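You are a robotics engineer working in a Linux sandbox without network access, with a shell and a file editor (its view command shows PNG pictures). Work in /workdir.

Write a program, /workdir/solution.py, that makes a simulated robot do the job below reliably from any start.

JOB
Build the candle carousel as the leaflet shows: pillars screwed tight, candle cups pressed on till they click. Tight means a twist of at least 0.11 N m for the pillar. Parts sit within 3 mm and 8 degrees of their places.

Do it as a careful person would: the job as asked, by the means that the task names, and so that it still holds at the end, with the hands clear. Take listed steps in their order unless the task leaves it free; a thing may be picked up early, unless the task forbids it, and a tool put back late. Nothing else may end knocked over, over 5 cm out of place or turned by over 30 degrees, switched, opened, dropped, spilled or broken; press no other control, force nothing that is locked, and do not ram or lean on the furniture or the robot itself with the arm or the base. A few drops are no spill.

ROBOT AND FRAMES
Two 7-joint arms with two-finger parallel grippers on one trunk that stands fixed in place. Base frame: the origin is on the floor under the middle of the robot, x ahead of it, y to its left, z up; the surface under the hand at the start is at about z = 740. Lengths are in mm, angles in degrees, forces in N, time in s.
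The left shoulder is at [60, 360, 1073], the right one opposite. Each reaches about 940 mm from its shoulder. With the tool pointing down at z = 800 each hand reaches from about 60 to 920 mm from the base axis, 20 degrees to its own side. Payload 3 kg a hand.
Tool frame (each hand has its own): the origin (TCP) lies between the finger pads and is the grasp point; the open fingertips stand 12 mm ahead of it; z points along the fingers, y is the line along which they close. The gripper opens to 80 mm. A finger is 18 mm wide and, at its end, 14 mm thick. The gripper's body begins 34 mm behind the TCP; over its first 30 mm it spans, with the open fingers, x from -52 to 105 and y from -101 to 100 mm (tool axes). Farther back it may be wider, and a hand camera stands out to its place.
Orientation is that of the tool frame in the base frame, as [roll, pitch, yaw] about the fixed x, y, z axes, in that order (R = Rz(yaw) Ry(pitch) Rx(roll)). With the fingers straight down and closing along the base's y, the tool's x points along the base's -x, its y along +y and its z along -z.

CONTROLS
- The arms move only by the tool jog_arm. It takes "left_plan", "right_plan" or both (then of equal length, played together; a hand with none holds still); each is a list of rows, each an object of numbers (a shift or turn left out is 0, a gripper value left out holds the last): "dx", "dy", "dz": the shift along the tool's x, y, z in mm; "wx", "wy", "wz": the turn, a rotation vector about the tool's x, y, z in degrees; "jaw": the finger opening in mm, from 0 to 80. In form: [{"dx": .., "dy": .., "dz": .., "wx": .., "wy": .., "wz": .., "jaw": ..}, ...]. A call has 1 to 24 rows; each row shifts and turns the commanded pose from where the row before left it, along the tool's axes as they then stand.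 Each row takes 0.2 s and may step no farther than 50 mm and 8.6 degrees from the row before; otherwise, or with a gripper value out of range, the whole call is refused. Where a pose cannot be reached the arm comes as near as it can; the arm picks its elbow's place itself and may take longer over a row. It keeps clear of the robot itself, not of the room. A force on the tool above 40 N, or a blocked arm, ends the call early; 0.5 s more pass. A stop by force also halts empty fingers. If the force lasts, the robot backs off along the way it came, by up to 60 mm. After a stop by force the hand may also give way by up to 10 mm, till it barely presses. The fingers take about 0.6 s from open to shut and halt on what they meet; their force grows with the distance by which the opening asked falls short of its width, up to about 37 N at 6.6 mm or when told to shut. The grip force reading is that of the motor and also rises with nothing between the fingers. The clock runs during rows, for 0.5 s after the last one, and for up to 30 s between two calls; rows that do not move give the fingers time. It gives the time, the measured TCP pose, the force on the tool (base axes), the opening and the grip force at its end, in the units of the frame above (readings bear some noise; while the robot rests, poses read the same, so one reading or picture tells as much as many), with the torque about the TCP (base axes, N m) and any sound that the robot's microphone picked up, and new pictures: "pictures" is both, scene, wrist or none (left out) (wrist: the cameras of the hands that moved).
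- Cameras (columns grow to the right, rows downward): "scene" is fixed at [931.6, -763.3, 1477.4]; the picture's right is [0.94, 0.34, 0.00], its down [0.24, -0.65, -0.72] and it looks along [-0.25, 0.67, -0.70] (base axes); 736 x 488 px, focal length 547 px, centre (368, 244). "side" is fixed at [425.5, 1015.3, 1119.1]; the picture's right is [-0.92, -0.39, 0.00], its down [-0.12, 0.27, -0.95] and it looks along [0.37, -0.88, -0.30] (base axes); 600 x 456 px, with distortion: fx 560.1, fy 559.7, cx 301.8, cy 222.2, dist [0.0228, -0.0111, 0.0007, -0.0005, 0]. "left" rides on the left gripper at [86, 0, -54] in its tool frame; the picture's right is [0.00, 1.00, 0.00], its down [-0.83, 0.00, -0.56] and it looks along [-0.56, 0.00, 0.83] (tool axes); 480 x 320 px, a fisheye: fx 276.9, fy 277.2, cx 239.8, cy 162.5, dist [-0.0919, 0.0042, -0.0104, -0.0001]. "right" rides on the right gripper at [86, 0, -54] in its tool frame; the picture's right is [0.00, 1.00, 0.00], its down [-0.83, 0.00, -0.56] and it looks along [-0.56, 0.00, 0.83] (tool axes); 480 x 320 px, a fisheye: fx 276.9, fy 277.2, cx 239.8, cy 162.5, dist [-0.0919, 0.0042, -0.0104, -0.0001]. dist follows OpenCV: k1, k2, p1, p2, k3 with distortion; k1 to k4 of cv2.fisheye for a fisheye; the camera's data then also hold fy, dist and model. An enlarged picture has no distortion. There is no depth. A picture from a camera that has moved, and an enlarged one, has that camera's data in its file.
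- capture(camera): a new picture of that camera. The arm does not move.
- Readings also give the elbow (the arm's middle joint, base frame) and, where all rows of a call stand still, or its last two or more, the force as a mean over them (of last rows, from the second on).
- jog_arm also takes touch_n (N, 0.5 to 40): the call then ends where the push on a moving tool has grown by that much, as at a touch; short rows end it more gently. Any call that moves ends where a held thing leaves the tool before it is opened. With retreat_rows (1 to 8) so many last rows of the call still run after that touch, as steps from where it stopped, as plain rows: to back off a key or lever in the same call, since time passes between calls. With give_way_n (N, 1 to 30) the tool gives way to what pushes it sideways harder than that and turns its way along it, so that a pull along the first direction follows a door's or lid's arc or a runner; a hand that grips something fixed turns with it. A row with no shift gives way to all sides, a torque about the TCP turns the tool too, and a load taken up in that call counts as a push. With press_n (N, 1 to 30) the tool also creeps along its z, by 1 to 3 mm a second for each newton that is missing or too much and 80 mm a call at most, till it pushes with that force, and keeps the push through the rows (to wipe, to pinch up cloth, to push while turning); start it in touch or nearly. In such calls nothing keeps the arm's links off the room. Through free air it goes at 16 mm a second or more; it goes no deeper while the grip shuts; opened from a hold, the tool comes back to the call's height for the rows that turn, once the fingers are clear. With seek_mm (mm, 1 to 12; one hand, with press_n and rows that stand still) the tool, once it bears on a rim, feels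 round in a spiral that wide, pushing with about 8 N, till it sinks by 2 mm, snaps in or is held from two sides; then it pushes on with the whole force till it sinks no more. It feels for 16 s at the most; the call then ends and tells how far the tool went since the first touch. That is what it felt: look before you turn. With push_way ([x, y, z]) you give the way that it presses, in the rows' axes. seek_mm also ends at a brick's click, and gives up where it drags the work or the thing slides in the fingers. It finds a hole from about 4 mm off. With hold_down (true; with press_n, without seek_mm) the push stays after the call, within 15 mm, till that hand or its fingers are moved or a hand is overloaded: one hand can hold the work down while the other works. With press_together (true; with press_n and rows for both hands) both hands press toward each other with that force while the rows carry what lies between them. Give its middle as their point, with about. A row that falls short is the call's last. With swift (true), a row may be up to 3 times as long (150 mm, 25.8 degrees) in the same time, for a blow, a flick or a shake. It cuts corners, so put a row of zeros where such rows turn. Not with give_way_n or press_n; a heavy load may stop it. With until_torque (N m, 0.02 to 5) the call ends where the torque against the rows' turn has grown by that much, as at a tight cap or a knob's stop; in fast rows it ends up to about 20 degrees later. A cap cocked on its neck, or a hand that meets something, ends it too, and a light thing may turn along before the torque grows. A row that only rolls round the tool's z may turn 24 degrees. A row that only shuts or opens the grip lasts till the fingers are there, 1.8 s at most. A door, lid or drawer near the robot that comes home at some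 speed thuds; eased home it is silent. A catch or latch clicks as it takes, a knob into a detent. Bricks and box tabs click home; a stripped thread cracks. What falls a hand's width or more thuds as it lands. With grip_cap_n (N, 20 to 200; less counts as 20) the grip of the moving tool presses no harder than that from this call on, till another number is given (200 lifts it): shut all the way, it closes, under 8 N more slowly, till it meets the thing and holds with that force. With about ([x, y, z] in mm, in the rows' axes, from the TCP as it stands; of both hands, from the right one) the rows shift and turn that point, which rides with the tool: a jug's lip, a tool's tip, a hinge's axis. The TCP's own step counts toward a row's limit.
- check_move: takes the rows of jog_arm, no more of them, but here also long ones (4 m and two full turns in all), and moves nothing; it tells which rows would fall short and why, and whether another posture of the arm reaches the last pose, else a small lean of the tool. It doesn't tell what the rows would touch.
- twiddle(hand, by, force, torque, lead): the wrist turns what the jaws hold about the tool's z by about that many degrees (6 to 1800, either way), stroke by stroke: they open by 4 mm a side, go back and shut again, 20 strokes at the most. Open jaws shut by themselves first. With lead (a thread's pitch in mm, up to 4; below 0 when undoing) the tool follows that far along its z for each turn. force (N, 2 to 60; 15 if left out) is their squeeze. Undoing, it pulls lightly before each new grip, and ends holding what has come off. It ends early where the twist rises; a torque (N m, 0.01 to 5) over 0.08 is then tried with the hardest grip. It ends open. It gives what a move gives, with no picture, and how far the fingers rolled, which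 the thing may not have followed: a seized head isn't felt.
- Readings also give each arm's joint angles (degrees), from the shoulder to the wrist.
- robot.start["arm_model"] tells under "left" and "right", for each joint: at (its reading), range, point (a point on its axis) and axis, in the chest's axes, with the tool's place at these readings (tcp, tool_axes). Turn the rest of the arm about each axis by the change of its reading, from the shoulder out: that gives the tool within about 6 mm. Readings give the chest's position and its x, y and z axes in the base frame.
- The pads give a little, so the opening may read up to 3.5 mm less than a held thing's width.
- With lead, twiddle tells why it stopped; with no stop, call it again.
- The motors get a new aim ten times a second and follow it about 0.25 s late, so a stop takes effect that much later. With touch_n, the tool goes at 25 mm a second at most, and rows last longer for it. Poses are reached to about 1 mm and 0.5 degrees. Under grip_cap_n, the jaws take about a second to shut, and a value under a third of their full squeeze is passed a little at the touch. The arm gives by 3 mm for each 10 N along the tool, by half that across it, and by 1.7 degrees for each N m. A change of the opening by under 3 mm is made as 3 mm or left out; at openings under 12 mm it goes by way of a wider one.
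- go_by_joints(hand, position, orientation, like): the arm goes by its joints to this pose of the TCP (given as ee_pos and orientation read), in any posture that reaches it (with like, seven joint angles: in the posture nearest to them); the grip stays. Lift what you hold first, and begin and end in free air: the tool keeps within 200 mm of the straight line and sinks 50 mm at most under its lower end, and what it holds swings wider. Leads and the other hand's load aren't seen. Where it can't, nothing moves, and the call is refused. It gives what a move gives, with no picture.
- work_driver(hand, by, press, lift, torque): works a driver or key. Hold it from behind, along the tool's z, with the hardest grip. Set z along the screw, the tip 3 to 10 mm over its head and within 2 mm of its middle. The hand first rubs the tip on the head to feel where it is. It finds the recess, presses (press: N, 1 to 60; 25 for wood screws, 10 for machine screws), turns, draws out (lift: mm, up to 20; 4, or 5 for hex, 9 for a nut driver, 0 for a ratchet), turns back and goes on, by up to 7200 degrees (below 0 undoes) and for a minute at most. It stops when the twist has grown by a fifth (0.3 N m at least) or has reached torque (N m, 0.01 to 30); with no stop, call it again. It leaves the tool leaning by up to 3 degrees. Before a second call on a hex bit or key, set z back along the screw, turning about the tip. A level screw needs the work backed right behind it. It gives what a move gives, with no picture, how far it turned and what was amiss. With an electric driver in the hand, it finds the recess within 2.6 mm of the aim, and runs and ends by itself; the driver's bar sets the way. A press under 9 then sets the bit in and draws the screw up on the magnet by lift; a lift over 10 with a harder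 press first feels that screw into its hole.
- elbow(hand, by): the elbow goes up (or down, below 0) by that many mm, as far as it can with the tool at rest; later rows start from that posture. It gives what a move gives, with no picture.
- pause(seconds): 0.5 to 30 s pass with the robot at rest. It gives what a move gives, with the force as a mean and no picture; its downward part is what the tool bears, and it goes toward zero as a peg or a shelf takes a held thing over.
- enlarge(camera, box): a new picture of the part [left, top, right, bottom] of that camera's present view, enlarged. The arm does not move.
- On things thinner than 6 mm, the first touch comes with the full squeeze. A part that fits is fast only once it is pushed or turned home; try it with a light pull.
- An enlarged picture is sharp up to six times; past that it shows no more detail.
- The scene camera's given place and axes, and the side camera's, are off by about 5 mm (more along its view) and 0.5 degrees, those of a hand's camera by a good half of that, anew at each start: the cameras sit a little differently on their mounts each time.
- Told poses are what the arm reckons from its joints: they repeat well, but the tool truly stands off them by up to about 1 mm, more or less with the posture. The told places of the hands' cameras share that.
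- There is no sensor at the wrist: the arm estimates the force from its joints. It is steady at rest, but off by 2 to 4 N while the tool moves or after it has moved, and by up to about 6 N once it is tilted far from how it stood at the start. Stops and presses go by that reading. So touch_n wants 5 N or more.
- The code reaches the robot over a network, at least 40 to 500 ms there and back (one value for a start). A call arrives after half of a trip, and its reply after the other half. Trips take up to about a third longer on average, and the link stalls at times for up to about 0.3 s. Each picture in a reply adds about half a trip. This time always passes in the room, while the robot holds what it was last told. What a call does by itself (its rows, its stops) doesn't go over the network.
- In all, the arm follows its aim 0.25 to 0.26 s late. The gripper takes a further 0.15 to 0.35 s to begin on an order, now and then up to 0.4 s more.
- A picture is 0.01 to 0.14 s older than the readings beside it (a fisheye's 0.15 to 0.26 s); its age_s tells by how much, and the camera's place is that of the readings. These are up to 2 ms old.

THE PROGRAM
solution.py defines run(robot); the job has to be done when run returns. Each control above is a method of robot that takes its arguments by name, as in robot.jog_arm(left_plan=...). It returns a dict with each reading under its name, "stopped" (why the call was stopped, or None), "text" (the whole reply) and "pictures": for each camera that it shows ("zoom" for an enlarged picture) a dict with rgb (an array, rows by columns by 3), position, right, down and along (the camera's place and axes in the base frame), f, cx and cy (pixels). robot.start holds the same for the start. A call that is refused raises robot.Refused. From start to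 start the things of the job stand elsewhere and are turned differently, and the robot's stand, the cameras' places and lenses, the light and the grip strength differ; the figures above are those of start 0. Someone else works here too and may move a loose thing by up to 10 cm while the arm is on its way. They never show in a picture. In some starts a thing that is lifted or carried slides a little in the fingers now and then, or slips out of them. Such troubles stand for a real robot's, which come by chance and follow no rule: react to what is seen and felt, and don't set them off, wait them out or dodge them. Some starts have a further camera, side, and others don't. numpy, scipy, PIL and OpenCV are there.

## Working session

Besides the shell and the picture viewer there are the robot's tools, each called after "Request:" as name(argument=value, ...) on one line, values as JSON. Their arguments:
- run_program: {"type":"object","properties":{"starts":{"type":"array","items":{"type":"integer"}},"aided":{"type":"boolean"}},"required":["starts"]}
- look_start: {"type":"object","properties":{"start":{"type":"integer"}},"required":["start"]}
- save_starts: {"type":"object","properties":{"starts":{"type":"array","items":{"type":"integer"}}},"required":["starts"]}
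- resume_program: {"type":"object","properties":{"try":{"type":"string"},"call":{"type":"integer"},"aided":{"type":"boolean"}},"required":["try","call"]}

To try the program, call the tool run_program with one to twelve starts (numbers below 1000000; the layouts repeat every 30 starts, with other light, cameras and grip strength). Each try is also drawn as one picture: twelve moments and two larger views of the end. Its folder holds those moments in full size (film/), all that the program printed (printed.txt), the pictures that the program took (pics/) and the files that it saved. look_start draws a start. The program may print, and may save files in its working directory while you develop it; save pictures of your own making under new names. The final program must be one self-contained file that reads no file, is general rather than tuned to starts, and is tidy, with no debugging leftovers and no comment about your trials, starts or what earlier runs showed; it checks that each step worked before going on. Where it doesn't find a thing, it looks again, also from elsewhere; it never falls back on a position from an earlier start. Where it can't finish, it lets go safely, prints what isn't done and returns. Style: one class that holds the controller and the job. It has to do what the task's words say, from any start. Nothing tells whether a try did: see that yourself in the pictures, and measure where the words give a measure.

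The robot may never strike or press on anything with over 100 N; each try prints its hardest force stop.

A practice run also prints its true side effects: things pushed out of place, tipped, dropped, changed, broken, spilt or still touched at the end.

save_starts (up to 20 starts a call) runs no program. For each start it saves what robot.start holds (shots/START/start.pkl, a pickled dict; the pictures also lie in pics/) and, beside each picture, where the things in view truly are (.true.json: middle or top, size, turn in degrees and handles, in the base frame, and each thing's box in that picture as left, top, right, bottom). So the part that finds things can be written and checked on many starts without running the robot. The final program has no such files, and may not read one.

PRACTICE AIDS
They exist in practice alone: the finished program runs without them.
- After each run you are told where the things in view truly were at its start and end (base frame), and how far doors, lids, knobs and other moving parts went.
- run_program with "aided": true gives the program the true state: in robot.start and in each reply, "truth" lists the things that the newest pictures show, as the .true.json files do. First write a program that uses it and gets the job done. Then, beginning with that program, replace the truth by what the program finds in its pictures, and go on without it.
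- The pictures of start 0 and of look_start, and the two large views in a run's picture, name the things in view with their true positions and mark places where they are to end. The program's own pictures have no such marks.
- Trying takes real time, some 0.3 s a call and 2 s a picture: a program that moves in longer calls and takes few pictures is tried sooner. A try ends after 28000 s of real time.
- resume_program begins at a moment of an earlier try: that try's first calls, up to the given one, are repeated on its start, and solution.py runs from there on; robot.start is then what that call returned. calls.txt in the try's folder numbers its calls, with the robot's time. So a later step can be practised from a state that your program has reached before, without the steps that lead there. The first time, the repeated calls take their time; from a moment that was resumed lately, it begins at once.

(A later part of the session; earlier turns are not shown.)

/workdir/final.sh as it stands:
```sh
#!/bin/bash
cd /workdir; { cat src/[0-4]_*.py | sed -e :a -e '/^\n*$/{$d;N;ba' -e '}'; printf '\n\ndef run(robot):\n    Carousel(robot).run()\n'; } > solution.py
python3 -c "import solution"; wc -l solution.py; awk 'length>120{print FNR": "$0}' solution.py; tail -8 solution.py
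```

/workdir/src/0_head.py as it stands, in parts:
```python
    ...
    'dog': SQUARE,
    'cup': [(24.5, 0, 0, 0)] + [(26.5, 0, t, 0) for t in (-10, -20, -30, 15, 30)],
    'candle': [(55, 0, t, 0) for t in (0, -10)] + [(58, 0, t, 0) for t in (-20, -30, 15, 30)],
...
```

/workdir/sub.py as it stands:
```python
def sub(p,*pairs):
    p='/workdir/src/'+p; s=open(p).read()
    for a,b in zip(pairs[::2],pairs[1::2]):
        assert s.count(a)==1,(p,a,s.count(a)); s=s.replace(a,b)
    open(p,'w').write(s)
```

```bash
cd /workdir; cat src/2_motion.py src/3_move.py
```

```text
    # ------------------------------------------------------------------ reach and room

    def chain(self, hand, joints):
        """The tool's poses at these joint angles, and a point and the axis of each joint."""
        model = self.arms[hand]
        frames, points, axes = np.tile(self.chest, (len(joints), 1, 1)), [], []
        for angles, point, axis in zip((joints - model['at']).T, np.array(model['point']), np.array(model['axis'])):
            points.append(frames[:, :3, :3] @ point + frames[:, :3, 3])
            axes.append(frames[:, :3, :3] @ axis)
            step = np.tile(np.eye(4), (len(joints), 1, 1))
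            step[:, :3, :3] = Rotation.from_rotvec(np.outer(angles, axis), degrees=True).as_matrix()
            step[:, :3, 3] = point - step[:, :3, :3] @ point
            frames = frames @ step
        home = shift(*model['tcp'])
        home[:3, :3] = np.transpose(model['tool_axes'])
        return frames @ home, np.stack(points, 1), np.stack(axes, 1)

    def postures(self, hand, tools):
        """Joint angles with the elbow up for these tool poses, and how many degrees they keep from a limit."""
        joints, free = np.tile([0.0, 25, 0, 90, 0, 65, 0], (len(tools), 1)), [0, 1, 3, 4, 5]
        for _ in range(14):
            reached, points, axes = self.chain(hand, joints)
            error = np.c_[(tools - reached)[:, :3, 3], 200 * (tools - reached)[:, :3, 2]]
            slopes = np.concatenate([np.cross(axes, reached[:, None, :3, 3] - points),
                                     np.cross(axes, 200 * reached[:, None, :3, 2])], 2)[:, free]
            damped = slopes @ slopes.transpose(0, 2, 1) + 100 * np.eye(5)
            step = np.linalg.solve(damped, slopes @ error[..., None])[..., 0]
            joints[:, free] += np.degrees(step) / np.maximum(1, abs(step).max(1, keepdims=True) / 0.4)
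        sine = (np.cross(reached[:, :3, 0], tools[:, :3, 0]) * axes[:, 6]).sum(1)
        roll = np.degrees(np.arctan2(sine, (reached[:, :3, 0] * tools[:, :3, 0]).sum(1)))
        low, high = np.array(self.arms[hand]['range']).T
        middle = (low[6] + high[6]) / 2
        joints[:, 6] = middle + wrap(roll - middle)
        low[3:6], high[4] = (28, -100, 0), 100
        spare = np.minimum(joints - low, high - joints).min(1)
        return joints, np.where(np.linalg.norm(error, axis=1) < 2, spare, -90)

    def relief(self, parts, margins=MARGINS):
        """Maps of the heights above which the parts are cleared by each of the margins, and by the forearm."""
        slices = []
        for item in parts:
            for dots in shape(item.kind).dots:
                points = carry(item.pose, dots)
                cells = ((points[:, :2] - CORNER) / CELL).round().astype(np.int32)[:, ::-1]
                top = points[:, 2].max()
                slices += [(z, cv2.convexHull(cells[points[:, 2] > z - 8]))
                           for z in np.arange(top, points[:, 2].min(), -4)]
        heights = np.zeros(EXTENT[::-1], np.int16)
        for z, corners in sorted(slices, key=lambda piece: piece[0]):
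            cv2.fillConvexPoly(heights, corners, round(z))
        maps, kernels = [], [cv2.getStructuringElement(form, (3, 3)) for form in (cv2.MORPH_RECT, cv2.MORPH_CROSS)]
        for step in range(1, 37):
            heights = cv2.dilate(heights, kernels[step % 5 not in (1, 4)])
            if step * CELL in (*margins, 54):
                maps.append(np.maximum(heights + round(0.8 * step * CELL), round(self.table + 0.1 * step * CELL)))
        return maps

    @staticmethod
    def rise(maps, points):
        """How far each set of points (sets, xyz, points) must rise to be above each map."""
        rows, columns = (np.clip((points[:, k] - np.float32(CORNER[k])) / CELL + 0.5, 0, EXTENT[1 - k] - 1)
                         for k in (0, 1))
        cells = np.int32(rows) * EXTENT[0] + np.int32(columns)
        return np.array([(heights.take(cells) - points[:, 2]).max(1) for heights in maps])

    def lifts_needed(self, hand, tools, joints, body, maps):
        """For each margin, how far each tool pose must rise for the arm and these points of the hand to be clear."""
        _, points, axes = self.chain(hand, joints)
        elbow, wrist = points[:, 3], points[:, 5] - (0, 0, 12)
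        links = [wrist + (elbow - wrist) * share + axes[:, 5] * side
                 for share in (0, 0.15, 0.3) for side in (-70, 0, 70)]
        points = np.float32(tools[:, :3]) @ np.float32(np.c_[body, np.ones(len(body))].T)
        return np.maximum(self.rise(maps[-1:], np.stack(links, 2)), self.rise(maps[:-1], points))

    def hand_body(self, opening):
        pieces = [carry(item.pose, skin(item.kind)) for item in self.hand_parts(np.eye(4), opening)]
        return np.concatenate([*pieces, skin('wrist')])

    def ease(self, hand, tools, opening, maps, least=2.5):
        """How comfortably the hand comes down to each pose: by its clearance and reach, and 0 if under the least."""
        flat = tools.reshape(-1, 4, 4)
        joints, spare = self.postures(hand, np.concatenate([flat, shift(z=110) @ flat]))
        joints, spare = joints[:len(flat)], spare.reshape(2, -1).min(0)
        result, near = np.zeros(len(flat)), (spare > 3) & (flat[:, 2, 2] < -0.48)
        if near.any():
            clear = self.lifts_needed(hand, flat[near], joints[near], self.hand_body(opening), maps) < 0
            result[near] = np.minimum(np.array((0, *MARGINS))[clear.sum(0)], spare[near] / 2.5)
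            result[near] *= 1 - abs(joints[near, 6] + 45) / 2000
        return (result * (result > least)).reshape(tools.shape[:-2])

    @staticmethod
    @lru_cache(None)
    def grasps(kind):
        """Tool poses in the part's frame: a row for each way to hold it, a column for each like turn of it."""
        return np.array([[turn(z=angle) @ polar(offset, azimuth, z) @ pointing(azimuth, tilt)
                          for angle in range(0, 360, SAME_AFTER.get(kind, 15))]
                         for z, azimuth, tilt, offset in GRASPS[kind] + ROUGH.get(kind, [])])

    # ------------------------------------------------------------------ moving

    def tool(self, hand):
        pose = shift(*self.reading[hand + '_ee_pos'])
        pose[:3, :3] = Rotation.from_euler('xyz', self.reading[hand + '_orientation'], degrees=True).as_matrix()
        return pose

    def jog(self, hand, rows, **options):
        """Plays rows, and returns why they were stopped, or None."""
        for first in range(0, len(rows), 24):
            self.reading.update(self.robot.jog_arm(**{hand + '_plan': rows[first:first + 24]}, **options))
            if self.reading['stopped']:
                break
        off = np.linalg.inv(self.aims[hand]) @ self.tool(hand)
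        if self.reading['stopped'] or 'press_n' in options or np.linalg.norm(off[:3, 3]) > 4:
            self.aims[hand] = self.tool(hand)
        if self.held and hand == self.active:
            self.put_at(self.held, self.tool(hand) @ np.linalg.inv(self.grasp))
        return self.reading['stopped']

    def move(self, hand, poses, pace=45, **options):
        """Goes straight from pose to pose, by `pace` mm a row at most."""
        rows = []
        for pose in poses:
            change = np.linalg.inv(self.aims[hand]) @ pose
            way, spin = change[:3, 3], Rotation.from_matrix(change[:3, :3]).as_rotvec(degrees=True)
            number = int(max(np.linalg.norm(way) / pace, np.linalg.norm(spin) / 8)) + 1
            for k in range(number):
                step = np.r_[way @ turn(*spin * k / number)[:3, :3], spin] / number
                rows.append(dict(zip(('dx', 'dy', 'dz', 'wx', 'wy', 'wz'), step.tolist())))
            self.aims[hand] = pose
        return self.jog(hand, rows, **options)

    def glide(self, hand, poses, pace=45, **options):
        """A move through free air, which ends at rest on its last pose."""
        for way in (poses, poses[-1:], poses[-1:]):
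            if self.move(hand, [*way, poses[-1], poses[-1]], pace, **options):
                raise RuntimeError(f'the {hand} hand was stopped on its way: {self.reading["stopped"]}')
            if np.linalg.norm((self.tool(hand) - poses[-1])[:3, 3]) < 2:
                return
            self.aims[hand] = self.tool(hand)
        raise RuntimeError(f'the {hand} hand does not reach its goal')

    def jaws(self, hand, opening, **options):
        self.jog(hand, [{'jaw': opening}], **options)
        return self.reading[hand + '_opening']

    def headroom(self, hand, tools, joints, margin):
        """How far each tool pose must rise for the hand and its load to clear all else."""
        load = self.stack(self.held) if self.held and hand == self.active else []
        body = np.concatenate([self.hand_body(self.reading[hand + '_opening']),
                               *(carry(np.linalg.inv(self.tool(hand)) @ item.pose, skin(item.kind)) for item in load)])
        return self.lifts_needed(hand, tools, joints, body, self.relief(self.besides(*load), [margin]))[0]

    def travel(self, hand, goal, least=0.0):
        """Goes over everything to the lowest clear pose that lies at least so high above the goal."""
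        ends = self.postures(hand, goal[None])[0]
        goal = shift(z=max(least, self.headroom(hand, goal[None], ends, 7.5)[0])) @ goal
        now, end = np.array(self.reading[hand + '_joint angles']), self.postures(hand, goal[None])[0][0]
        joints = np.linspace(now, end, 4 + 3 * int((abs(end - now) / (3, 3, 5, 4, 6, 6, 6.5)).max()))
        path = self.chain(hand, joints)[0]
        path[0], path[-1] = self.aims[hand], goal
        heights = maximum_filter1d(path[:, 2, 3] + np.maximum(self.headroom(hand, path, joints, 12) + 8, 0), 11)
        path[:, 2, 3] = np.minimum(np.maximum.accumulate(heights), np.maximum.accumulate(heights[::-1])[::-1])
        self.glide(hand, [path[0], *path[::3], path[-1], goal])

    def lookout(self, hand, straight_down):
        """Where a hand looks over the table from. Each survey looks from other places than the one before."""
        side = HANDS[hand] * (330, 240, 420)[self.surveys % 3]
        return shift(720, side, 1050) @ pointing(0, 34) if straight_down else shift(620, side, 1100) @ pointing(180)

    def park(self, hand):
        self.travel(hand, shift(450, 540 * HANDS[hand], 1080) @ pointing(90 * HANDS[hand]))

    def use(self, hand):
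        """Gives one hand the table to itself."""
        for other in HANDS:
            if other != hand and self.active in (None, other):
                self.park(other)
        self.active = hand

    def press(self, hand, force, rows, **options):
        """Presses straight down while the rows run."""
        down = (-self.tool(hand)[2, :3]).tolist()
        return self.jog(hand, rows, press_n=force, push_way=down, **options)

    # ------------------------------------------------------------------ looking

    def view_from(self, hand, picture):
        fingers = self.hand_parts(self.tool(hand), self.reading[hand + '_opening'])
        return self.make_view(picture, self.corrections[hand], fingers)

    def wide_view(self, hand):
        view = self.view_from(hand, self.robot.capture(camera=hand)['pictures'][hand])
        if hand not in self.greens:
            self.greens[hand] = self.table_colour(view)
        return self.label(view, self.greens[hand])

    def close_view(self, hand, points):
        """An enlarged picture round these points."""
        lens = self.lenses[hand]
        pixels = self.fisheye(lens, carry(np.linalg.inv(self.tool(hand) @ self.mounts[hand]), points))
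        half = np.clip(np.ptp(pixels, axis=0).max() / 2 + 12, 40, 158)
        middle = np.clip((pixels.min(0) + pixels.max(0)) / 2, half, np.array(lens['rgb'].shape[1::-1]) - half)
        frame = [round(edge) for edge in (*(middle - half), *(middle + half))]
        return self.view_from(hand, self.robot.enlarge(camera=hand, box=frame)['pictures']['zoom'])

    def calibrate(self, hand):
        """Finds how the hand's camera truly sits, from where it sees the open pads."""
        self.jaws(hand, 80)
        views = [self.close_view(hand, carry(self.tool(hand), box((-4, 16), (side * 36, side * 56), (-12, 8))))
                 for side in (-1, 1)]
        fingers, camera = views[0].screens, views[0].camera
        for view in views:
            view.screens = []
        before = fingers[0].pose
        if self.fit(fingers[:2], views, (6, 6, 11, 0, 0, 0.6), fingers[2:], camera) > 0.2:
            self.corrections[hand] = np.linalg.inv(camera) @ before @ np.linalg.inv(fingers[0].pose) @ camera

    def locate(self, item, views, spread, frame=None, starts=(np.eye(4),), focus=None):
        """Fits a part, with what is fast on it, from the best of these first steps. Returns support and pose."""
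        body, options = [item] + [other for other in self.parts if other.holder is item and other.fast], []
        frame = shift(*carry(item.pose, shape(item.kind).middle)) if frame is None else frame
        for start in starts:
            trial = [new_part(other.kind, frame @ start @ np.linalg.inv(frame) @ other.pose) for other in body]
            tries = 1500 // len(starts) + 200
            support = self.fit(trial, views, spread, self.besides(*body), frame @ start, tries, focus)
            options.append((support, trial[0].pose if support > 0.06 else item.pose))
        return max(options, key=lambda option: option[0])

    def measure(self, item, *details, **options):
        """Locates a part and notes its pose. What stands on it goes along."""
        support, pose = self.locate(item, *details, **options)
        self.put_at(item, pose)
        return support

    def orient(self, item, views, within=180, off=6):
        """Finds where a part is and how it is turned, within so many mm and degrees of what is thought."""
        within = min(within, PERIODS[item.kind] // 2)
        if item.kind == 'base':
            support = self.measure(item, views, (off, off, 0, 0, 0, 0))
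            self.put_at(item, self.spot_studs(item, views[0], within))
            return support
        starts = [turn(z=angle) for angle in range(-within, within + 1, 15)]
        self.measure(item, views, (off, off, 0, 0, 0, 10), starts=starts)
        return self.measure(item, views, (2, 2, 0, 0, 0, 8))

    def spot_studs(self, base, view, within):
        """The turn of the base that lays its studs and pegs on the spots that stand out most from the wood."""
        poses = [base.pose @ turn(z=angle) for angle in np.arange(-within, within, 0.5)]
        spots = np.array([carry(pose, [seat[:3, 3] + (0, 0, 4) for seat in STUDS + PEGS]) for pose in poses])
        scale = view.focal / np.linalg.norm((view.camera - base.pose)[:3, 3])
        wood = np.log(cv2.medianBlur(np.uint8(view.rgb), 2 * int(9 * scale) + 1) + np.float32(8))
        odd = np.linalg.norm(cv2.GaussianBlur(np.log(view.rgb + 8), (0, 0), 0.7) - wood, axis=2)
        pixels = self.project(view, spots)
        odd = np.sqrt(self.sample(cv2.GaussianBlur(odd, (0, 0), 1.5 * scale), pixels))
        seen = self.in_frame(view, pixels)
        seen &= self.in_sight(view, spots.reshape(-1, 3), self.besides(base) + view.screens).reshape(seen.shape)
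        return poses[np.argmax((odd - np.median(odd[seen])) * seen @ (1.5, 1.5, 1, 1, 1, 1))]

    def measure_spin(self, view):
        """Finds how the platter is turned on its pin."""
        platter = self.the('platter')
        support, pose = self.locate(platter, [view], (2, 2, 0, 0, 0, 10))
        self.put_at(platter, platter.pose @ turn(z=heading(pose) - heading(platter.pose)))
        return support

    def seen(self, item, views):
        return self.likeness(item, views, self.besides(item))

    def stays(self, item, views):
        """Whether a part is still on its holder. The figures are too like the carousel in colour: their edges tell."""
        if item.kind in RINGS:
            return self.locate(item, views, (2, 2, 0, 0, 0, 20), item.holder.pose)[0] > 0.115
        return self.seen(item, views) > -0.05

    def glance(self, hand):
        """A wide view, in which every part has to stand where it is thought to."""
        view = self.wide_view(hand)
        for item in self.besides(self.held):
            if np.linalg.norm((item.pose - view.camera)[:3, 3]) < 400 and self.seen(item, [view]) < -0.25:
                item.doubtful = True
                raise RuntimeError(f'the {item.kind} is no longer where it was')
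        return view

    def survey(self):
        """Looks over the table from four places, and finds whatever is not where it was."""
        views, self.surveys = [], self.surveys + (self.inland is not None)
        for straight_down, hand in product((False, True), sorted(HANDS, key=lambda hand: hand != self.active)):
            self.travel(hand, self.lookout(hand, straight_down))
            if hand not in self.greens:
                self.calibrate(hand)
            views.append(self.wide_view(hand))
        self.active = None
        self.find_table(views)
        for item in self.parts:
            item.doubtful |= not item.holder and self.seen(item, views) < 0.25
        for item in sorted(self.parts, key=lambda item: item.holder is not None):
            if not item.fast and (item.doubtful or item.holder and not self.stays(item, views)):
                item.shaken = item.kind in WAISTS and item.pose[2, 3] > 0 and len(self.stack(item)) == 1
                self.find(item, views)
                if item.kind in PERIODS and not item.holder and lean(item.pose) < 45:
                    view = self.close_view('left' if item.pose[1, 3] > 0 else 'right', corners_of(item))
                    self.orient(item, [view], 180 if len(self.stack(item)) == 1 else 18)
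            elif not item.holder:
                self.measure(item, views, (5, 5, 0, 0, 0, 4))
            item.doubtful = False
        for item in self.parts:
            if item.shaken and not item.holder:
                self.inspect(item)
            item.shaken = False

    @staticmethod
    def distances(point):
        """How far each spot of the table's map is from a point."""
        rows, columns = np.indices((EXTENT[1] // 2, EXTENT[0] // 2)) * 2 * CELL
        return np.hypot(CORNER[0] + rows - point[0], CORNER[1] + columns - point[1])

    def find(self, item, views, within=np.inf):
        """Searches the table for a part, within so far of where it was. One that was shaken may have fallen over."""
        stack, before, small = self.stack(item), item.pose, shape(item.kind).radius < 35
        known = self.besides(*stack, *(upper for other in self.parts if other.doubtful for upper in self.stack(other)))
        region = (self.inland > 14) & (self.distances(corners_of(item).mean(0)) < within)
        families = [[turn(z=angle) for angle in TURNS.get(item.kind, range(0, 360, 6) if len(stack) > 1 else (0,))]]
        families += fallen_poses(item.kind) if item.shaken else []
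        poses = [self.search(stack, shift(z=self.table) @ family, views, known, region) for family in families]
        options, off = [], 5 if small else 25 if item.kind == 'leaflet' else 7
        for pose in poses if item.holder and not self.stays(item, views) else [before, *poses]:
            self.put_at(item, pose)
            faces = small and not item.holder and (item.kind in SAME_AFTER or 45 < lean(pose) < 150)
            starts = [turn(z=angle) for angle in range(0, 360, 15 if faces else 360)]
            support = self.measure(item, views, (off, off, 0, 0, 0, 8), starts=starts)
            options.append((self.seen(item, views) + support + 0.05 * (pose is before), item.pose, pose is before))
        score, pose, stayed = max(options, key=lambda option: option[0])
        self.put_at(item, before if score <= 0.5 or stayed and item.holder else pose)
        if score <= 0.5:
            item.doubtful = True
            raise RuntimeError(f'the {item.kind} is not to be seen')
        item.holder = item.holder if stayed else None

    def inspect(self, item):
        """Looks at a part from two sides, from near by, to tell how it stands or lies and which way it faces."""
        ways, spot = list(product(HANDS, (60, 110, 170))), shift(*corners_of(item).mean(0)[:2], self.table)
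        height = max(125, corners_of(item)[:, 2].max() - self.table + 30)
        tools = np.array([[spot @ polar(back, angle, height) @ pointing(angle, -10) for angle in range(0, 360, 15)]
                          for _, back in ways])
        maps = self.relief(self.parts)
        eases = np.array([self.ease(hand, row, 60, maps) * (1 - back / 400) for (hand, back), row in zip(ways, tools)])
        both = np.minimum(eases, np.roll(eases, -4, 1)) + 0.01 * eases
        k, first = np.unravel_index(both.argmax(), both.shape)
        hand, wide, close = ways[k][0], [], []
        self.use(hand)
        for turn_of_view in [index % 24 for index in (first, first + 4) if eases[k, index % 24]]:
            self.travel(hand, tools[k, turn_of_view])
            wide.append(self.wide_view(hand))
            self.find(item, wide, 130)
            close.append(self.close_view(hand, corners_of(item)))
        if lean(item.pose) > 45:
            self.measure(item, wide + close, (3, 3, 8, 8, 8, 6))
        elif close and item.kind in PERIODS and self.orient(item, close) < 0.15:
            item.doubtful = True
            raise RuntimeError(f'the {item.kind} does not look as it should')
```

```bash
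cd /workdir; cp -r src src_bak8; python3 - <<'E'
from sub import sub
sub('0_head.py', "'cup': [(24.5, 0, 0, 0)] + [(26.5, 0, t, 0) for t in (-10, -20, -30, 15, 30)],", "'cup': [(26, 0, 0, 0)] + [(26.5, 0, t, 0) for t in (-10, -20, -30, 15, 30)],")
E
./final.sh; cp solution.py final_v3.py; cat src/1_vision.py; cat sm.sh
```

```text
1614 solution.py
                self.park(hand)
        undone = [f'place a {kind}' for kind, _, _ in self.empty_seats()]
        undone += ['tighten a pillar'] * len(self.slack_pillars())
        print('The carousel is built.' if done else f'Not done: {", ".join(undone) or "the last check"}.')


def run(robot):
    Carousel(robot).run()
class Carousel:
    """The controller and the job. A step that goes wrong raises RuntimeError, and is tried again after a new look."""

    def __init__(self, robot):
        self.robot, self.reading = robot, dict(robot.start)
        self.arms, self.chest = robot.start['arm_model'], shift(*robot.start['chest position'])
        self.lenses = {hand: robot.start['pictures'][hand] for hand in HANDS}
        self.aims = {hand: self.tool(hand) for hand in HANDS}
        self.mounts = {hand: np.linalg.inv(self.tool(hand)) @ self.camera_pose(self.lenses[hand]) for hand in HANDS}
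        self.corrections = {hand: np.eye(4) for hand in HANDS}
        self.greens, self.surveys = {}, 0
        self.table, self.inland, self.site = 740, None, None
        self.active, self.held, self.grasp, self.origin = None, None, None, None
        self.opened, self.bare_tint = 80, 0.0
        self.parts = [new_part(kind, NOWHERE) for kind in KINDS]
        rack = self.the('rack')
        self.parts += [new_part(kind, rack.pose @ slot, rack)
                       for kind, slots in (('pillar', SPIKES), ('candle', HOLDERS)) for slot in slots]

    def the(self, kind):
        return next(item for item in self.parts if item.kind == kind)

    def stack(self, item):
        """The part and all that stands on it."""
        return [item] + [upper for other in self.parts if other.holder is item for upper in self.stack(other)]

    def besides(self, *items):
        return [item for item in self.parts if item not in items]

    def put_at(self, item, pose):
        change = pose @ np.linalg.inv(item.pose)
        for other in self.stack(item):
            other.pose = change @ other.pose

    # ------------------------------------------------------------------ measuring by edges

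    @staticmethod
    def fisheye(picture, rays):
        """Where rays, given in the camera's axes, meet a fisheye picture."""
        off_axis = np.linalg.norm(rays[..., :2], axis=-1, keepdims=True) + 1e-9
        angle = np.minimum(np.arctan2(off_axis, rays[..., 2:]), 1.25)
        bent = angle * np.polyval([*picture['dist'][::-1], 1], angle ** 2)
        return (picture['cx'], picture['cy']) + rays[..., :2] * bent / off_axis * (picture['f'], picture['fy'])

    @staticmethod
    def camera_pose(picture):
        pose, axes = shift(*picture['position']), np.column_stack([picture[k] for k in ('right', 'down', 'along')])
        pose[:3, :3] = Rotation.from_matrix(axes).as_matrix()
        return pose

    def make_view(self, picture, correction=np.eye(4), screens=()):
        """A picture without distortion, with its camera's pose and the parts of the hand that stand in it."""
        rgb, focal = np.asarray(picture['rgb'], np.float32), picture['f']
        centre = np.array([picture['cx'], picture['cy']]) - 0.5
        if picture.get('model') == 'fisheye':
            focal, centre = 330, np.array([450.0, 280.0])
            rays = np.dstack([*np.meshgrid(np.arange(900) - centre[0], np.arange(560) - centre[1]),
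                              np.full((560, 900), focal)])
            rgb = self.sample(rgb, self.fisheye(picture, rays) - 0.5)
        smooth = cv2.GaussianBlur(rgb, (0, 0), 0.9)
        light = cv2.GaussianBlur(rgb.mean(2), (0, 0), 6)[..., None] + 25
        gx = cv2.Sobel(smooth, cv2.CV_32F, 1, 0, scale=1 / 8) / light
        gy = cv2.Sobel(smooth, cv2.CV_32F, 0, 1, scale=1 / 8) / light
        tensor = np.dstack([(gx * gx - gy * gy).sum(2), 2 * (gx * gy).sum(2)])
        return SimpleNamespace(
            camera=self.camera_pose(picture) @ correction, focal=focal, centre=centre, screens=list(screens),
            rgb=rgb, slopes=(gx, gy), grain=tensor / (np.linalg.norm(tensor, axis=2, keepdims=True) + 0.05 ** 2))

    @staticmethod
    def project(view, points):
        local = (points - view.camera[:3, 3]) @ view.camera[:3, :3]
        return view.centre + view.focal * local[..., :2] / np.maximum(local[..., 2:], 1)

    @staticmethod
    def in_frame(view, pixels, margin=3):
        return ((pixels > margin) & (pixels < np.array(view.rgb.shape[1::-1]) - 1 - margin)).all(-1)

    @staticmethod
    def sample(image, pixels):
        pixels = np.asarray(pixels, np.float32)
        return cv2.remap(image, pixels[..., 0], pixels[..., 1], cv2.INTER_LINEAR)

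    @staticmethod
    def entries(item, eye, points):
        """For each point and each solid of the part: how far along the way from the eye it is entered, if at all."""
        form, inverse = shape(item.kind), np.linalg.inv(item.pose)
        normals, offsets = form.planes[:, :3].T, form.planes[:, 3] + 0.12
        start, end = (np.float32(carry(inverse, p) @ normals + offsets) for p in (eye, points))
        cut = start / np.where(np.abs(start - end) < 1e-6, 1e-6, start - end)
        enter = np.maximum.reduceat(np.where(start > 0, np.where(end > 0, 2, cut), 0), form.firsts, 1)
        leave = np.minimum.reduceat(np.where((start <= 0) & (end > 0), cut, 1), form.firsts, 1)
        return np.where(enter < leave, enter, np.inf)

    def in_sight(self, view, points, screens):
        """Which points the camera sees past the given parts."""
        seen = np.ones(len(points), bool)
        eye = view.camera[:3, 3]
        rays = points - eye
        for screen in screens:
            form = shape(screen.kind)
            middle = carry(screen.pose, form.middle) - eye
            nearest = rays * np.clip(rays @ middle / (rays * rays).sum(1), 0, 1)[:, None]
            near = np.flatnonzero(seen & (np.linalg.norm(nearest - middle, axis=1) < form.radius))
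            if len(near):
                seen[near] = np.isinf(self.entries(screen, eye, points[near])).all(1)
        return seen

    def outline(self, view, parts, screens):
        """Points a few pixels apart on the parts' visible edges, with the edges' normals in the picture."""
        edges = []
        for item in parts:
            form = shape(item.kind)
            eye = carry(np.linalg.inv(item.pose), view.camera[:3, 3])
            facing = (form.sides[..., :3] @ eye + form.sides[..., 3] > 0).sum(1)
            edges.append(carry(item.pose, form.edges[(facing == 1) | (facing == 2) & form.sharp]))
        edges = np.concatenate(edges)
        ends = self.project(view, edges)
        along = ends[:, 1] - ends[:, 0]
        lengths = np.minimum(np.linalg.norm(along, axis=1), 1500) + 1e-6
        reach = np.cumsum(lengths)
        marks = np.arange(1, reach[-1], np.clip(reach[-1] / 500, 2, 5))
        k = np.searchsorted(reach, marks)
        points = edges[k, 1] + (edges[k, 0] - edges[k, 1]) * ((reach[k] - marks) / lengths[k])[:, None]
        normals = along[k, ::-1] * (1, -1) / (np.linalg.norm(along[k], axis=1, keepdims=True) + 1e-9)
        keep = np.flatnonzero(self.in_frame(view, self.project(view, points)))
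        keep = keep[self.in_sight(view, points[keep], [*parts, *screens, *view.screens])]
        return points[keep], normals[keep]

    def traces(self, views, parts, screens, frame, spread, focus):
        """For each view the outline's pixels and normals, how the pixels follow each freedom, and their weights.

        Edges that run in a rare direction weigh more, so that a long part's sides don't outvote its ends.
        """
        result = []
        for view in views:
            points, normals = self.outline(view, parts, screens)
            if focus:
                wanted = focus(carry(np.linalg.inv(parts[0].pose), points))
                points, normals = points[wanted], normals[wanted]
            if len(points) > 8:
                pixels = self.project(view, points)
                nudged = [carry(self.displacement(frame, step), points) for step in np.diag(spread) * 0.01]
                follow = np.stack([(self.project(view, p) - pixels) * 100 for p in nudged], -1)
                weights = ((normals @ normals[::4].T) ** 8 + 0.02).mean(1) ** -0.6
                result.append((view, pixels, normals, follow, weights / weights.mean()))
        return result

    @staticmethod
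    def displacement(frame, step):
        return frame @ shift(*step[:3]) @ turn(*step[3:]) @ np.linalg.inv(frame)

    def search_edges(self, traces, tries):
        """The step, in units of the spread, that lays the outlines best on the pictures' edges."""
        random = np.random.default_rng(0)
        sweep = max(np.sqrt((follow ** 2).sum((1, 2)).mean()) for *_, follow, _ in traces)
        best, width = np.zeros((1, 6)), 1.0
        while True:
            steps = best[random.integers(len(best), size=tries)] + random.uniform(-width, width, (tries, 6))
            steps[:len(best)] = best
            scores = np.zeros(tries)
            for view, pixels, normals, follow, weights in traces:
                few = slice(None, None, 1 + len(pixels) // 300)
                grain = cv2.GaussianBlur(view.grain, (0, 0), max(0.8, sweep * width / 14))
                found = self.sample(grain, pixels[few] + np.einsum('nij,sj->sni', follow[few], steps, optimize=True))
                doubled = np.c_[normals[:, 0] ** 2 - normals[:, 1] ** 2, 2 * normals.prod(1)] * weights[:, None]
                scores += found.reshape(tries, -1) @ doubled[few].ravel().astype(np.float32) * few.step
            best = steps[np.argsort(-scores)[:12]]
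            if sweep * width < 12:
                return best[0]
            width, tries = width / 3, max(tries // 2, 200)

    def nearest_edges(self, view, pixels, normals, width):
        """How far along its normal each pixel lies from an edge of the picture, and how clear that edge is."""
        offsets = np.arange(-3 * width - 1, 3 * width + 1.1, 0.5)
        line = pixels[:, None] + offsets[:, None] * normals[:, None]
        gx, gy = (self.sample(slope, line) for slope in view.slopes)
        nx, ny = normals.T[..., None, None]
        across, along = (np.linalg.norm(g, axis=2) for g in (gx * nx + gy * ny, gx * ny - gy * nx))
        before, here, after = across[:, :-2], across[:, 1:-1], across[:, 2:]
        clear = np.maximum(here - 1.5 * along[:, 1:-1], 0) * ((here >= before) & (here > after))
        clear = clear ** 2 / (clear ** 2 + 0.03 ** 2)
        k = (np.arange(len(pixels)), np.argmax(clear * np.exp(-0.5 * (offsets[1:-1] / width / 1.5) ** 2), 1))
        peak = 0.25 * (after[k] - before[k]) / np.maximum(2 * here[k] - before[k] - after[k], 1e-6)
        return offsets[1:-1][k[1]] + np.clip(peak, -0.5, 0.5), clear[k]

    def fit(self, parts, views, spread, screens, frame, tries=1500, focus=None):
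        """Moves the parts as one till their outline lies on the pictures' edges.

        The spread gives the shifts and turns, in the frame's axes, by which they may be off. The focus tells which
        points, in the first part's frame, count. Returns the share of the outline that found an edge.
        """
        spread, origins = np.array(spread, float), [item.pose for item in parts]
        step, support = np.zeros(6), 0.0
        for widths in ((), (3, 2.5, 2), (1.5, 1.2, 1.2)):
            traces = self.traces(views, parts, screens, frame, spread, focus)
            if not traces:
                return 0.0
            change = self.search_edges(traces, tries) if tries and not widths else np.zeros(6)
            for width in widths:
                matrix, vector, found = 4 * np.eye(6), -4 * (step + change), []
                for view, pixels, normals, follow, weights in traces:
                    gaps, clear = self.nearest_edges(view, pixels + follow @ change, normals, width)
                    found.append(weights * clear / (1 + (gaps / width) ** 2) ** 2)
                    rows = np.einsum('ni,nij->nj', normals, follow)
                    matrix += 0.3 * (rows.T * found[-1]) @ rows
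                    vector += 0.3 * (rows.T * found[-1]) @ gaps
                change += np.linalg.solve(matrix, vector)
                support = np.concatenate(found).mean()
            step += change * (spread > 0)
            for item, origin in zip(parts, origins):
                item.pose = self.displacement(frame, step * spread) @ origin
        return support

    @staticmethod
    def hand_parts(tool, opening):
        """The two pads, the two fingers and the palm."""
        sides = [tool @ turn(z=a) @ shift(y=opening / 2) for a in (0, 180)]
        return [new_part(kind, side) for kind in ('pad', 'finger') for side in sides] + [new_part('palm', tool)]

    # ------------------------------------------------------------------ finding by colours

    @staticmethod
    def table_colour(view):
        red, green, blue = np.moveaxis(view.rgb, 2, 0)
        return np.median(view.rgb[(green > 1.04 * red) & (green > 1.08 * blue)], 0)

    def silhouette(self, view, parts, grow=0):
        """The pixels that the parts cover."""
        mask = np.zeros(view.rgb.shape[:2], np.uint8)
        for item in parts:
            for dots in shape(item.kind).dots:
                points = carry(item.pose, dots)
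                points = points[(points - view.camera[:3, 3]) @ view.camera[:3, 2] > 10]
                if len(points):
                    cv2.fillConvexPoly(mask, cv2.convexHull(self.project(view, points).round().astype(np.int32)), 1)
        return cv2.dilate(mask, np.ones((2 * grow + 1,) * 2, np.uint8)) > 0

    def label(self, view, green):
        """Gives each pixel of the view its colour's number."""
        logs = np.log(cv2.GaussianBlur(view.rgb, (0, 0), 0.7) + 4) - np.log(green + 4)
        tint = np.dstack([logs[..., 0] - logs[..., 1], logs[..., 2] - logs[..., 1], logs.mean(2)])
        gaps = []
        for first, last, scatter in COLOURS.values():
            offset, stretch = (tint - first) / scatter, np.subtract(last, first) / scatter
            along = np.clip(offset @ stretch / (stretch @ stretch), 0, 1)
            gaps.append(np.linalg.norm(offset - along[..., None] * stretch, axis=2))
        view.labels = np.argmin([*gaps, np.full_like(gaps[0], 3.2)], 0).astype(np.uint8)
        view.labels[self.silhouette(view, view.screens, 3) | (view.rgb.max(2) < 4)] = HIDDEN
        return view

    @staticmethod
    def merits(kind, colour):
        """What a pixel of each colour counts where this colour of the part is expected."""
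        names = list(COLOURS)
        merit = np.full(HIDDEN + 1, -0.3, np.float32)
        merit[[names.index(c) for c, _ in SOLIDS[kind] if c in names]] = 0.4
        if colour == 'red':
            merit[names.index('brown')] = 0.6
        merit[[0, names.index(colour) if colour in names else OTHER, HIDDEN]] = -1, 1, 0
        return np.float32([0.1] + [-1] * OTHER + [0]) if colour == 'table' else merit

    def likeness(self, item, views, screens):
        """How well the pictures bear the part's colours where it is thought to be: -1 to 1, and 0 if unseen."""
        points = carry(item.pose, [point for colour, point in shape(item.kind).inner if colour != 'table'])
        merits = np.array([self.merits(item.kind, colour) for colour, _ in SOLIDS[item.kind]])
        total, number = 0.0, 0.25 * len(points)
        for view in views:
            seen = points[self.in_frame(view, self.project(view, points)) & self.in_sight(view, points, screens)]
            found = view.labels[tuple(self.project(view, seen).round().astype(int).T[::-1])]
            total += merits[self.entries(item, view.camera[:3, 3], seen).argmin(1), found].sum()
            number += (found != HIDDEN).sum()
        return total / number

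    @staticmethod
    def plan_view(view, labels, z):
        """A view's labels laid on the plane at height z, on every second cell of the table's map."""
        cells = np.array([[0, 2 * CELL, CORNER[0]], [2 * CELL, 0, CORNER[1]], [0, 0, z]])
        cells[:, 2] -= view.camera[:3, 3]
        lens = np.array([[view.focal, 0, view.centre[0]], [0, view.focal, view.centre[1]], [0, 0, 1]])
        return cv2.warpPerspective(labels, lens @ view.camera[:3, :3].T @ cells, (EXTENT[0] // 2, EXTENT[1] // 2),
                                   flags=cv2.WARP_INVERSE_MAP | cv2.INTER_NEAREST, borderValue=HIDDEN)

    def find_table(self, views):
        """Maps how far each spot lies within the table's edge, and hides what the views show beyond it."""
        green = np.any([self.plan_view(view, view.labels, self.table) == 0 for view in views], 0)
        green = cv2.morphologyEx(np.uint8(green), cv2.MORPH_OPEN, np.ones((9, 9), np.uint8))
        top = np.zeros_like(green)
        cv2.fillConvexPoly(top, cv2.convexHull(cv2.findNonZero(green)), 1)
        self.inland = cv2.distanceTransform(top, cv2.DIST_L2, 5) * 2 * CELL
        cells = np.argwhere(self.inland > 8)
        points = np.c_[CORNER + 2 * CELL * cells, np.full(len(cells), self.table)]
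        for view in views:
            mask = np.zeros_like(view.labels)
            cv2.fillConvexPoly(mask, cv2.convexHull(self.project(view, points).astype(np.int32)), 1)
            view.labels[mask == 0] = HIDDEN

    def search(self, stack, poses, views, known, region):
        """Slides a stack in each of these poses over a region; returns the pose in which its colours fit best."""
        marks = [(item.kind, colour, carry(np.linalg.inv(stack[0].pose) @ item.pose, point))
                 for item in stack for colour, point in shape(item.kind).inner][::1 + len(stack) // 2]
        labels = [np.where(self.silhouette(view, known, 2), HIDDEN, view.labels) for view in views]

        @lru_cache(None)
        def evidence(kind, colour, level):
            merit = np.resize(np.int16(self.merits(kind, colour) * 10), 256)
            table = np.dstack([merit, np.int16(merit != 0) * 10])
            layers = sum(cv2.LUT(cv2.merge([self.plan_view(view, seen, level)] * 2), table)
                         for view, seen in zip(views, labels))
            return np.pad(layers, ((100, 100), (100, 100), (0, 0)))

        best, (rows, columns) = (-1, None), self.inland.shape
        for pose in poses:
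            sums = np.zeros((rows, columns, 2), np.int16)
            for kind, colour, point in marks:
                x, y, z = carry(pose, point)
                i, j = 100 + round(x / 2 / CELL), 100 + round(y / 2 / CELL)
                sums += evidence(kind, colour, 4 * round(z / 4))[i:i + rows, j:j + columns]
            scores = sums[..., 0] / (sums[..., 1] + np.float32(6 * len(marks))) * region
            scores = cv2.GaussianBlur(scores, (0, 0), 0.8)
            if scores.max() > best[0]:
                spot = CORNER + 2 * CELL * np.array(np.unravel_index(scores.argmax(), scores.shape))
                best = scores.max(), shift(*spot) @ pose
        return best[1]
#!/bin/bash
# sm.sh runs... : compact summary
for r in "$@"; do python3 - $r <<'P'
import sys,re
r=sys.argv[1]; out=[]; 
for l in open(f'/workdir/runs/{r}/printed.txt'):
    m=re.search(r'#(\d+) t(\d+) ===== (\w+)',l)
    if m and m[3] not in('mishap',): out.append(' %s@%s'%(m[3][:4],m[1]))
    elif 'PICK' in l: w=l.split(); out.append(' [%s %s%s]'%(w[3][:3],w[4][0],w[10]))
    elif ' touch ' in l and 'off' in l and 'touch_n' not in l: out.append(' t%s'%l.split()[3])
    elif 'tint' in l: out.append('(%s)'%l.split()[-1][1:])
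    elif 'twiddle' in l: out.append(' w%s%s'%(re.search(r'rolled: (-?\d+)',l)[1],'!' if 'twist' in l else ''))
    elif 'snap' in l or 'click' in l: out.append('*')
    elif '!!!!!' in l: out.append('\n   !!'+l.strip()[:150]+'\n   ')
    elif 'HELD' in l:
        m=re.search(r'l([\d.]+)\) d \[(.*?)\]',l); d=[float(x) for x in m[2].split()]
        if abs(d[2])>2.5 or float(m[1])>3 and max(map(abs,d))>2.5: out.append(' SLID(%s l%s dz%.0f)'%(l.split()[0],m[1],d[2]))
    elif l.startswith(('Not done','The carousel')): out.append('\n   '+l.strip())
print(r,''.join(out))
P
done
```

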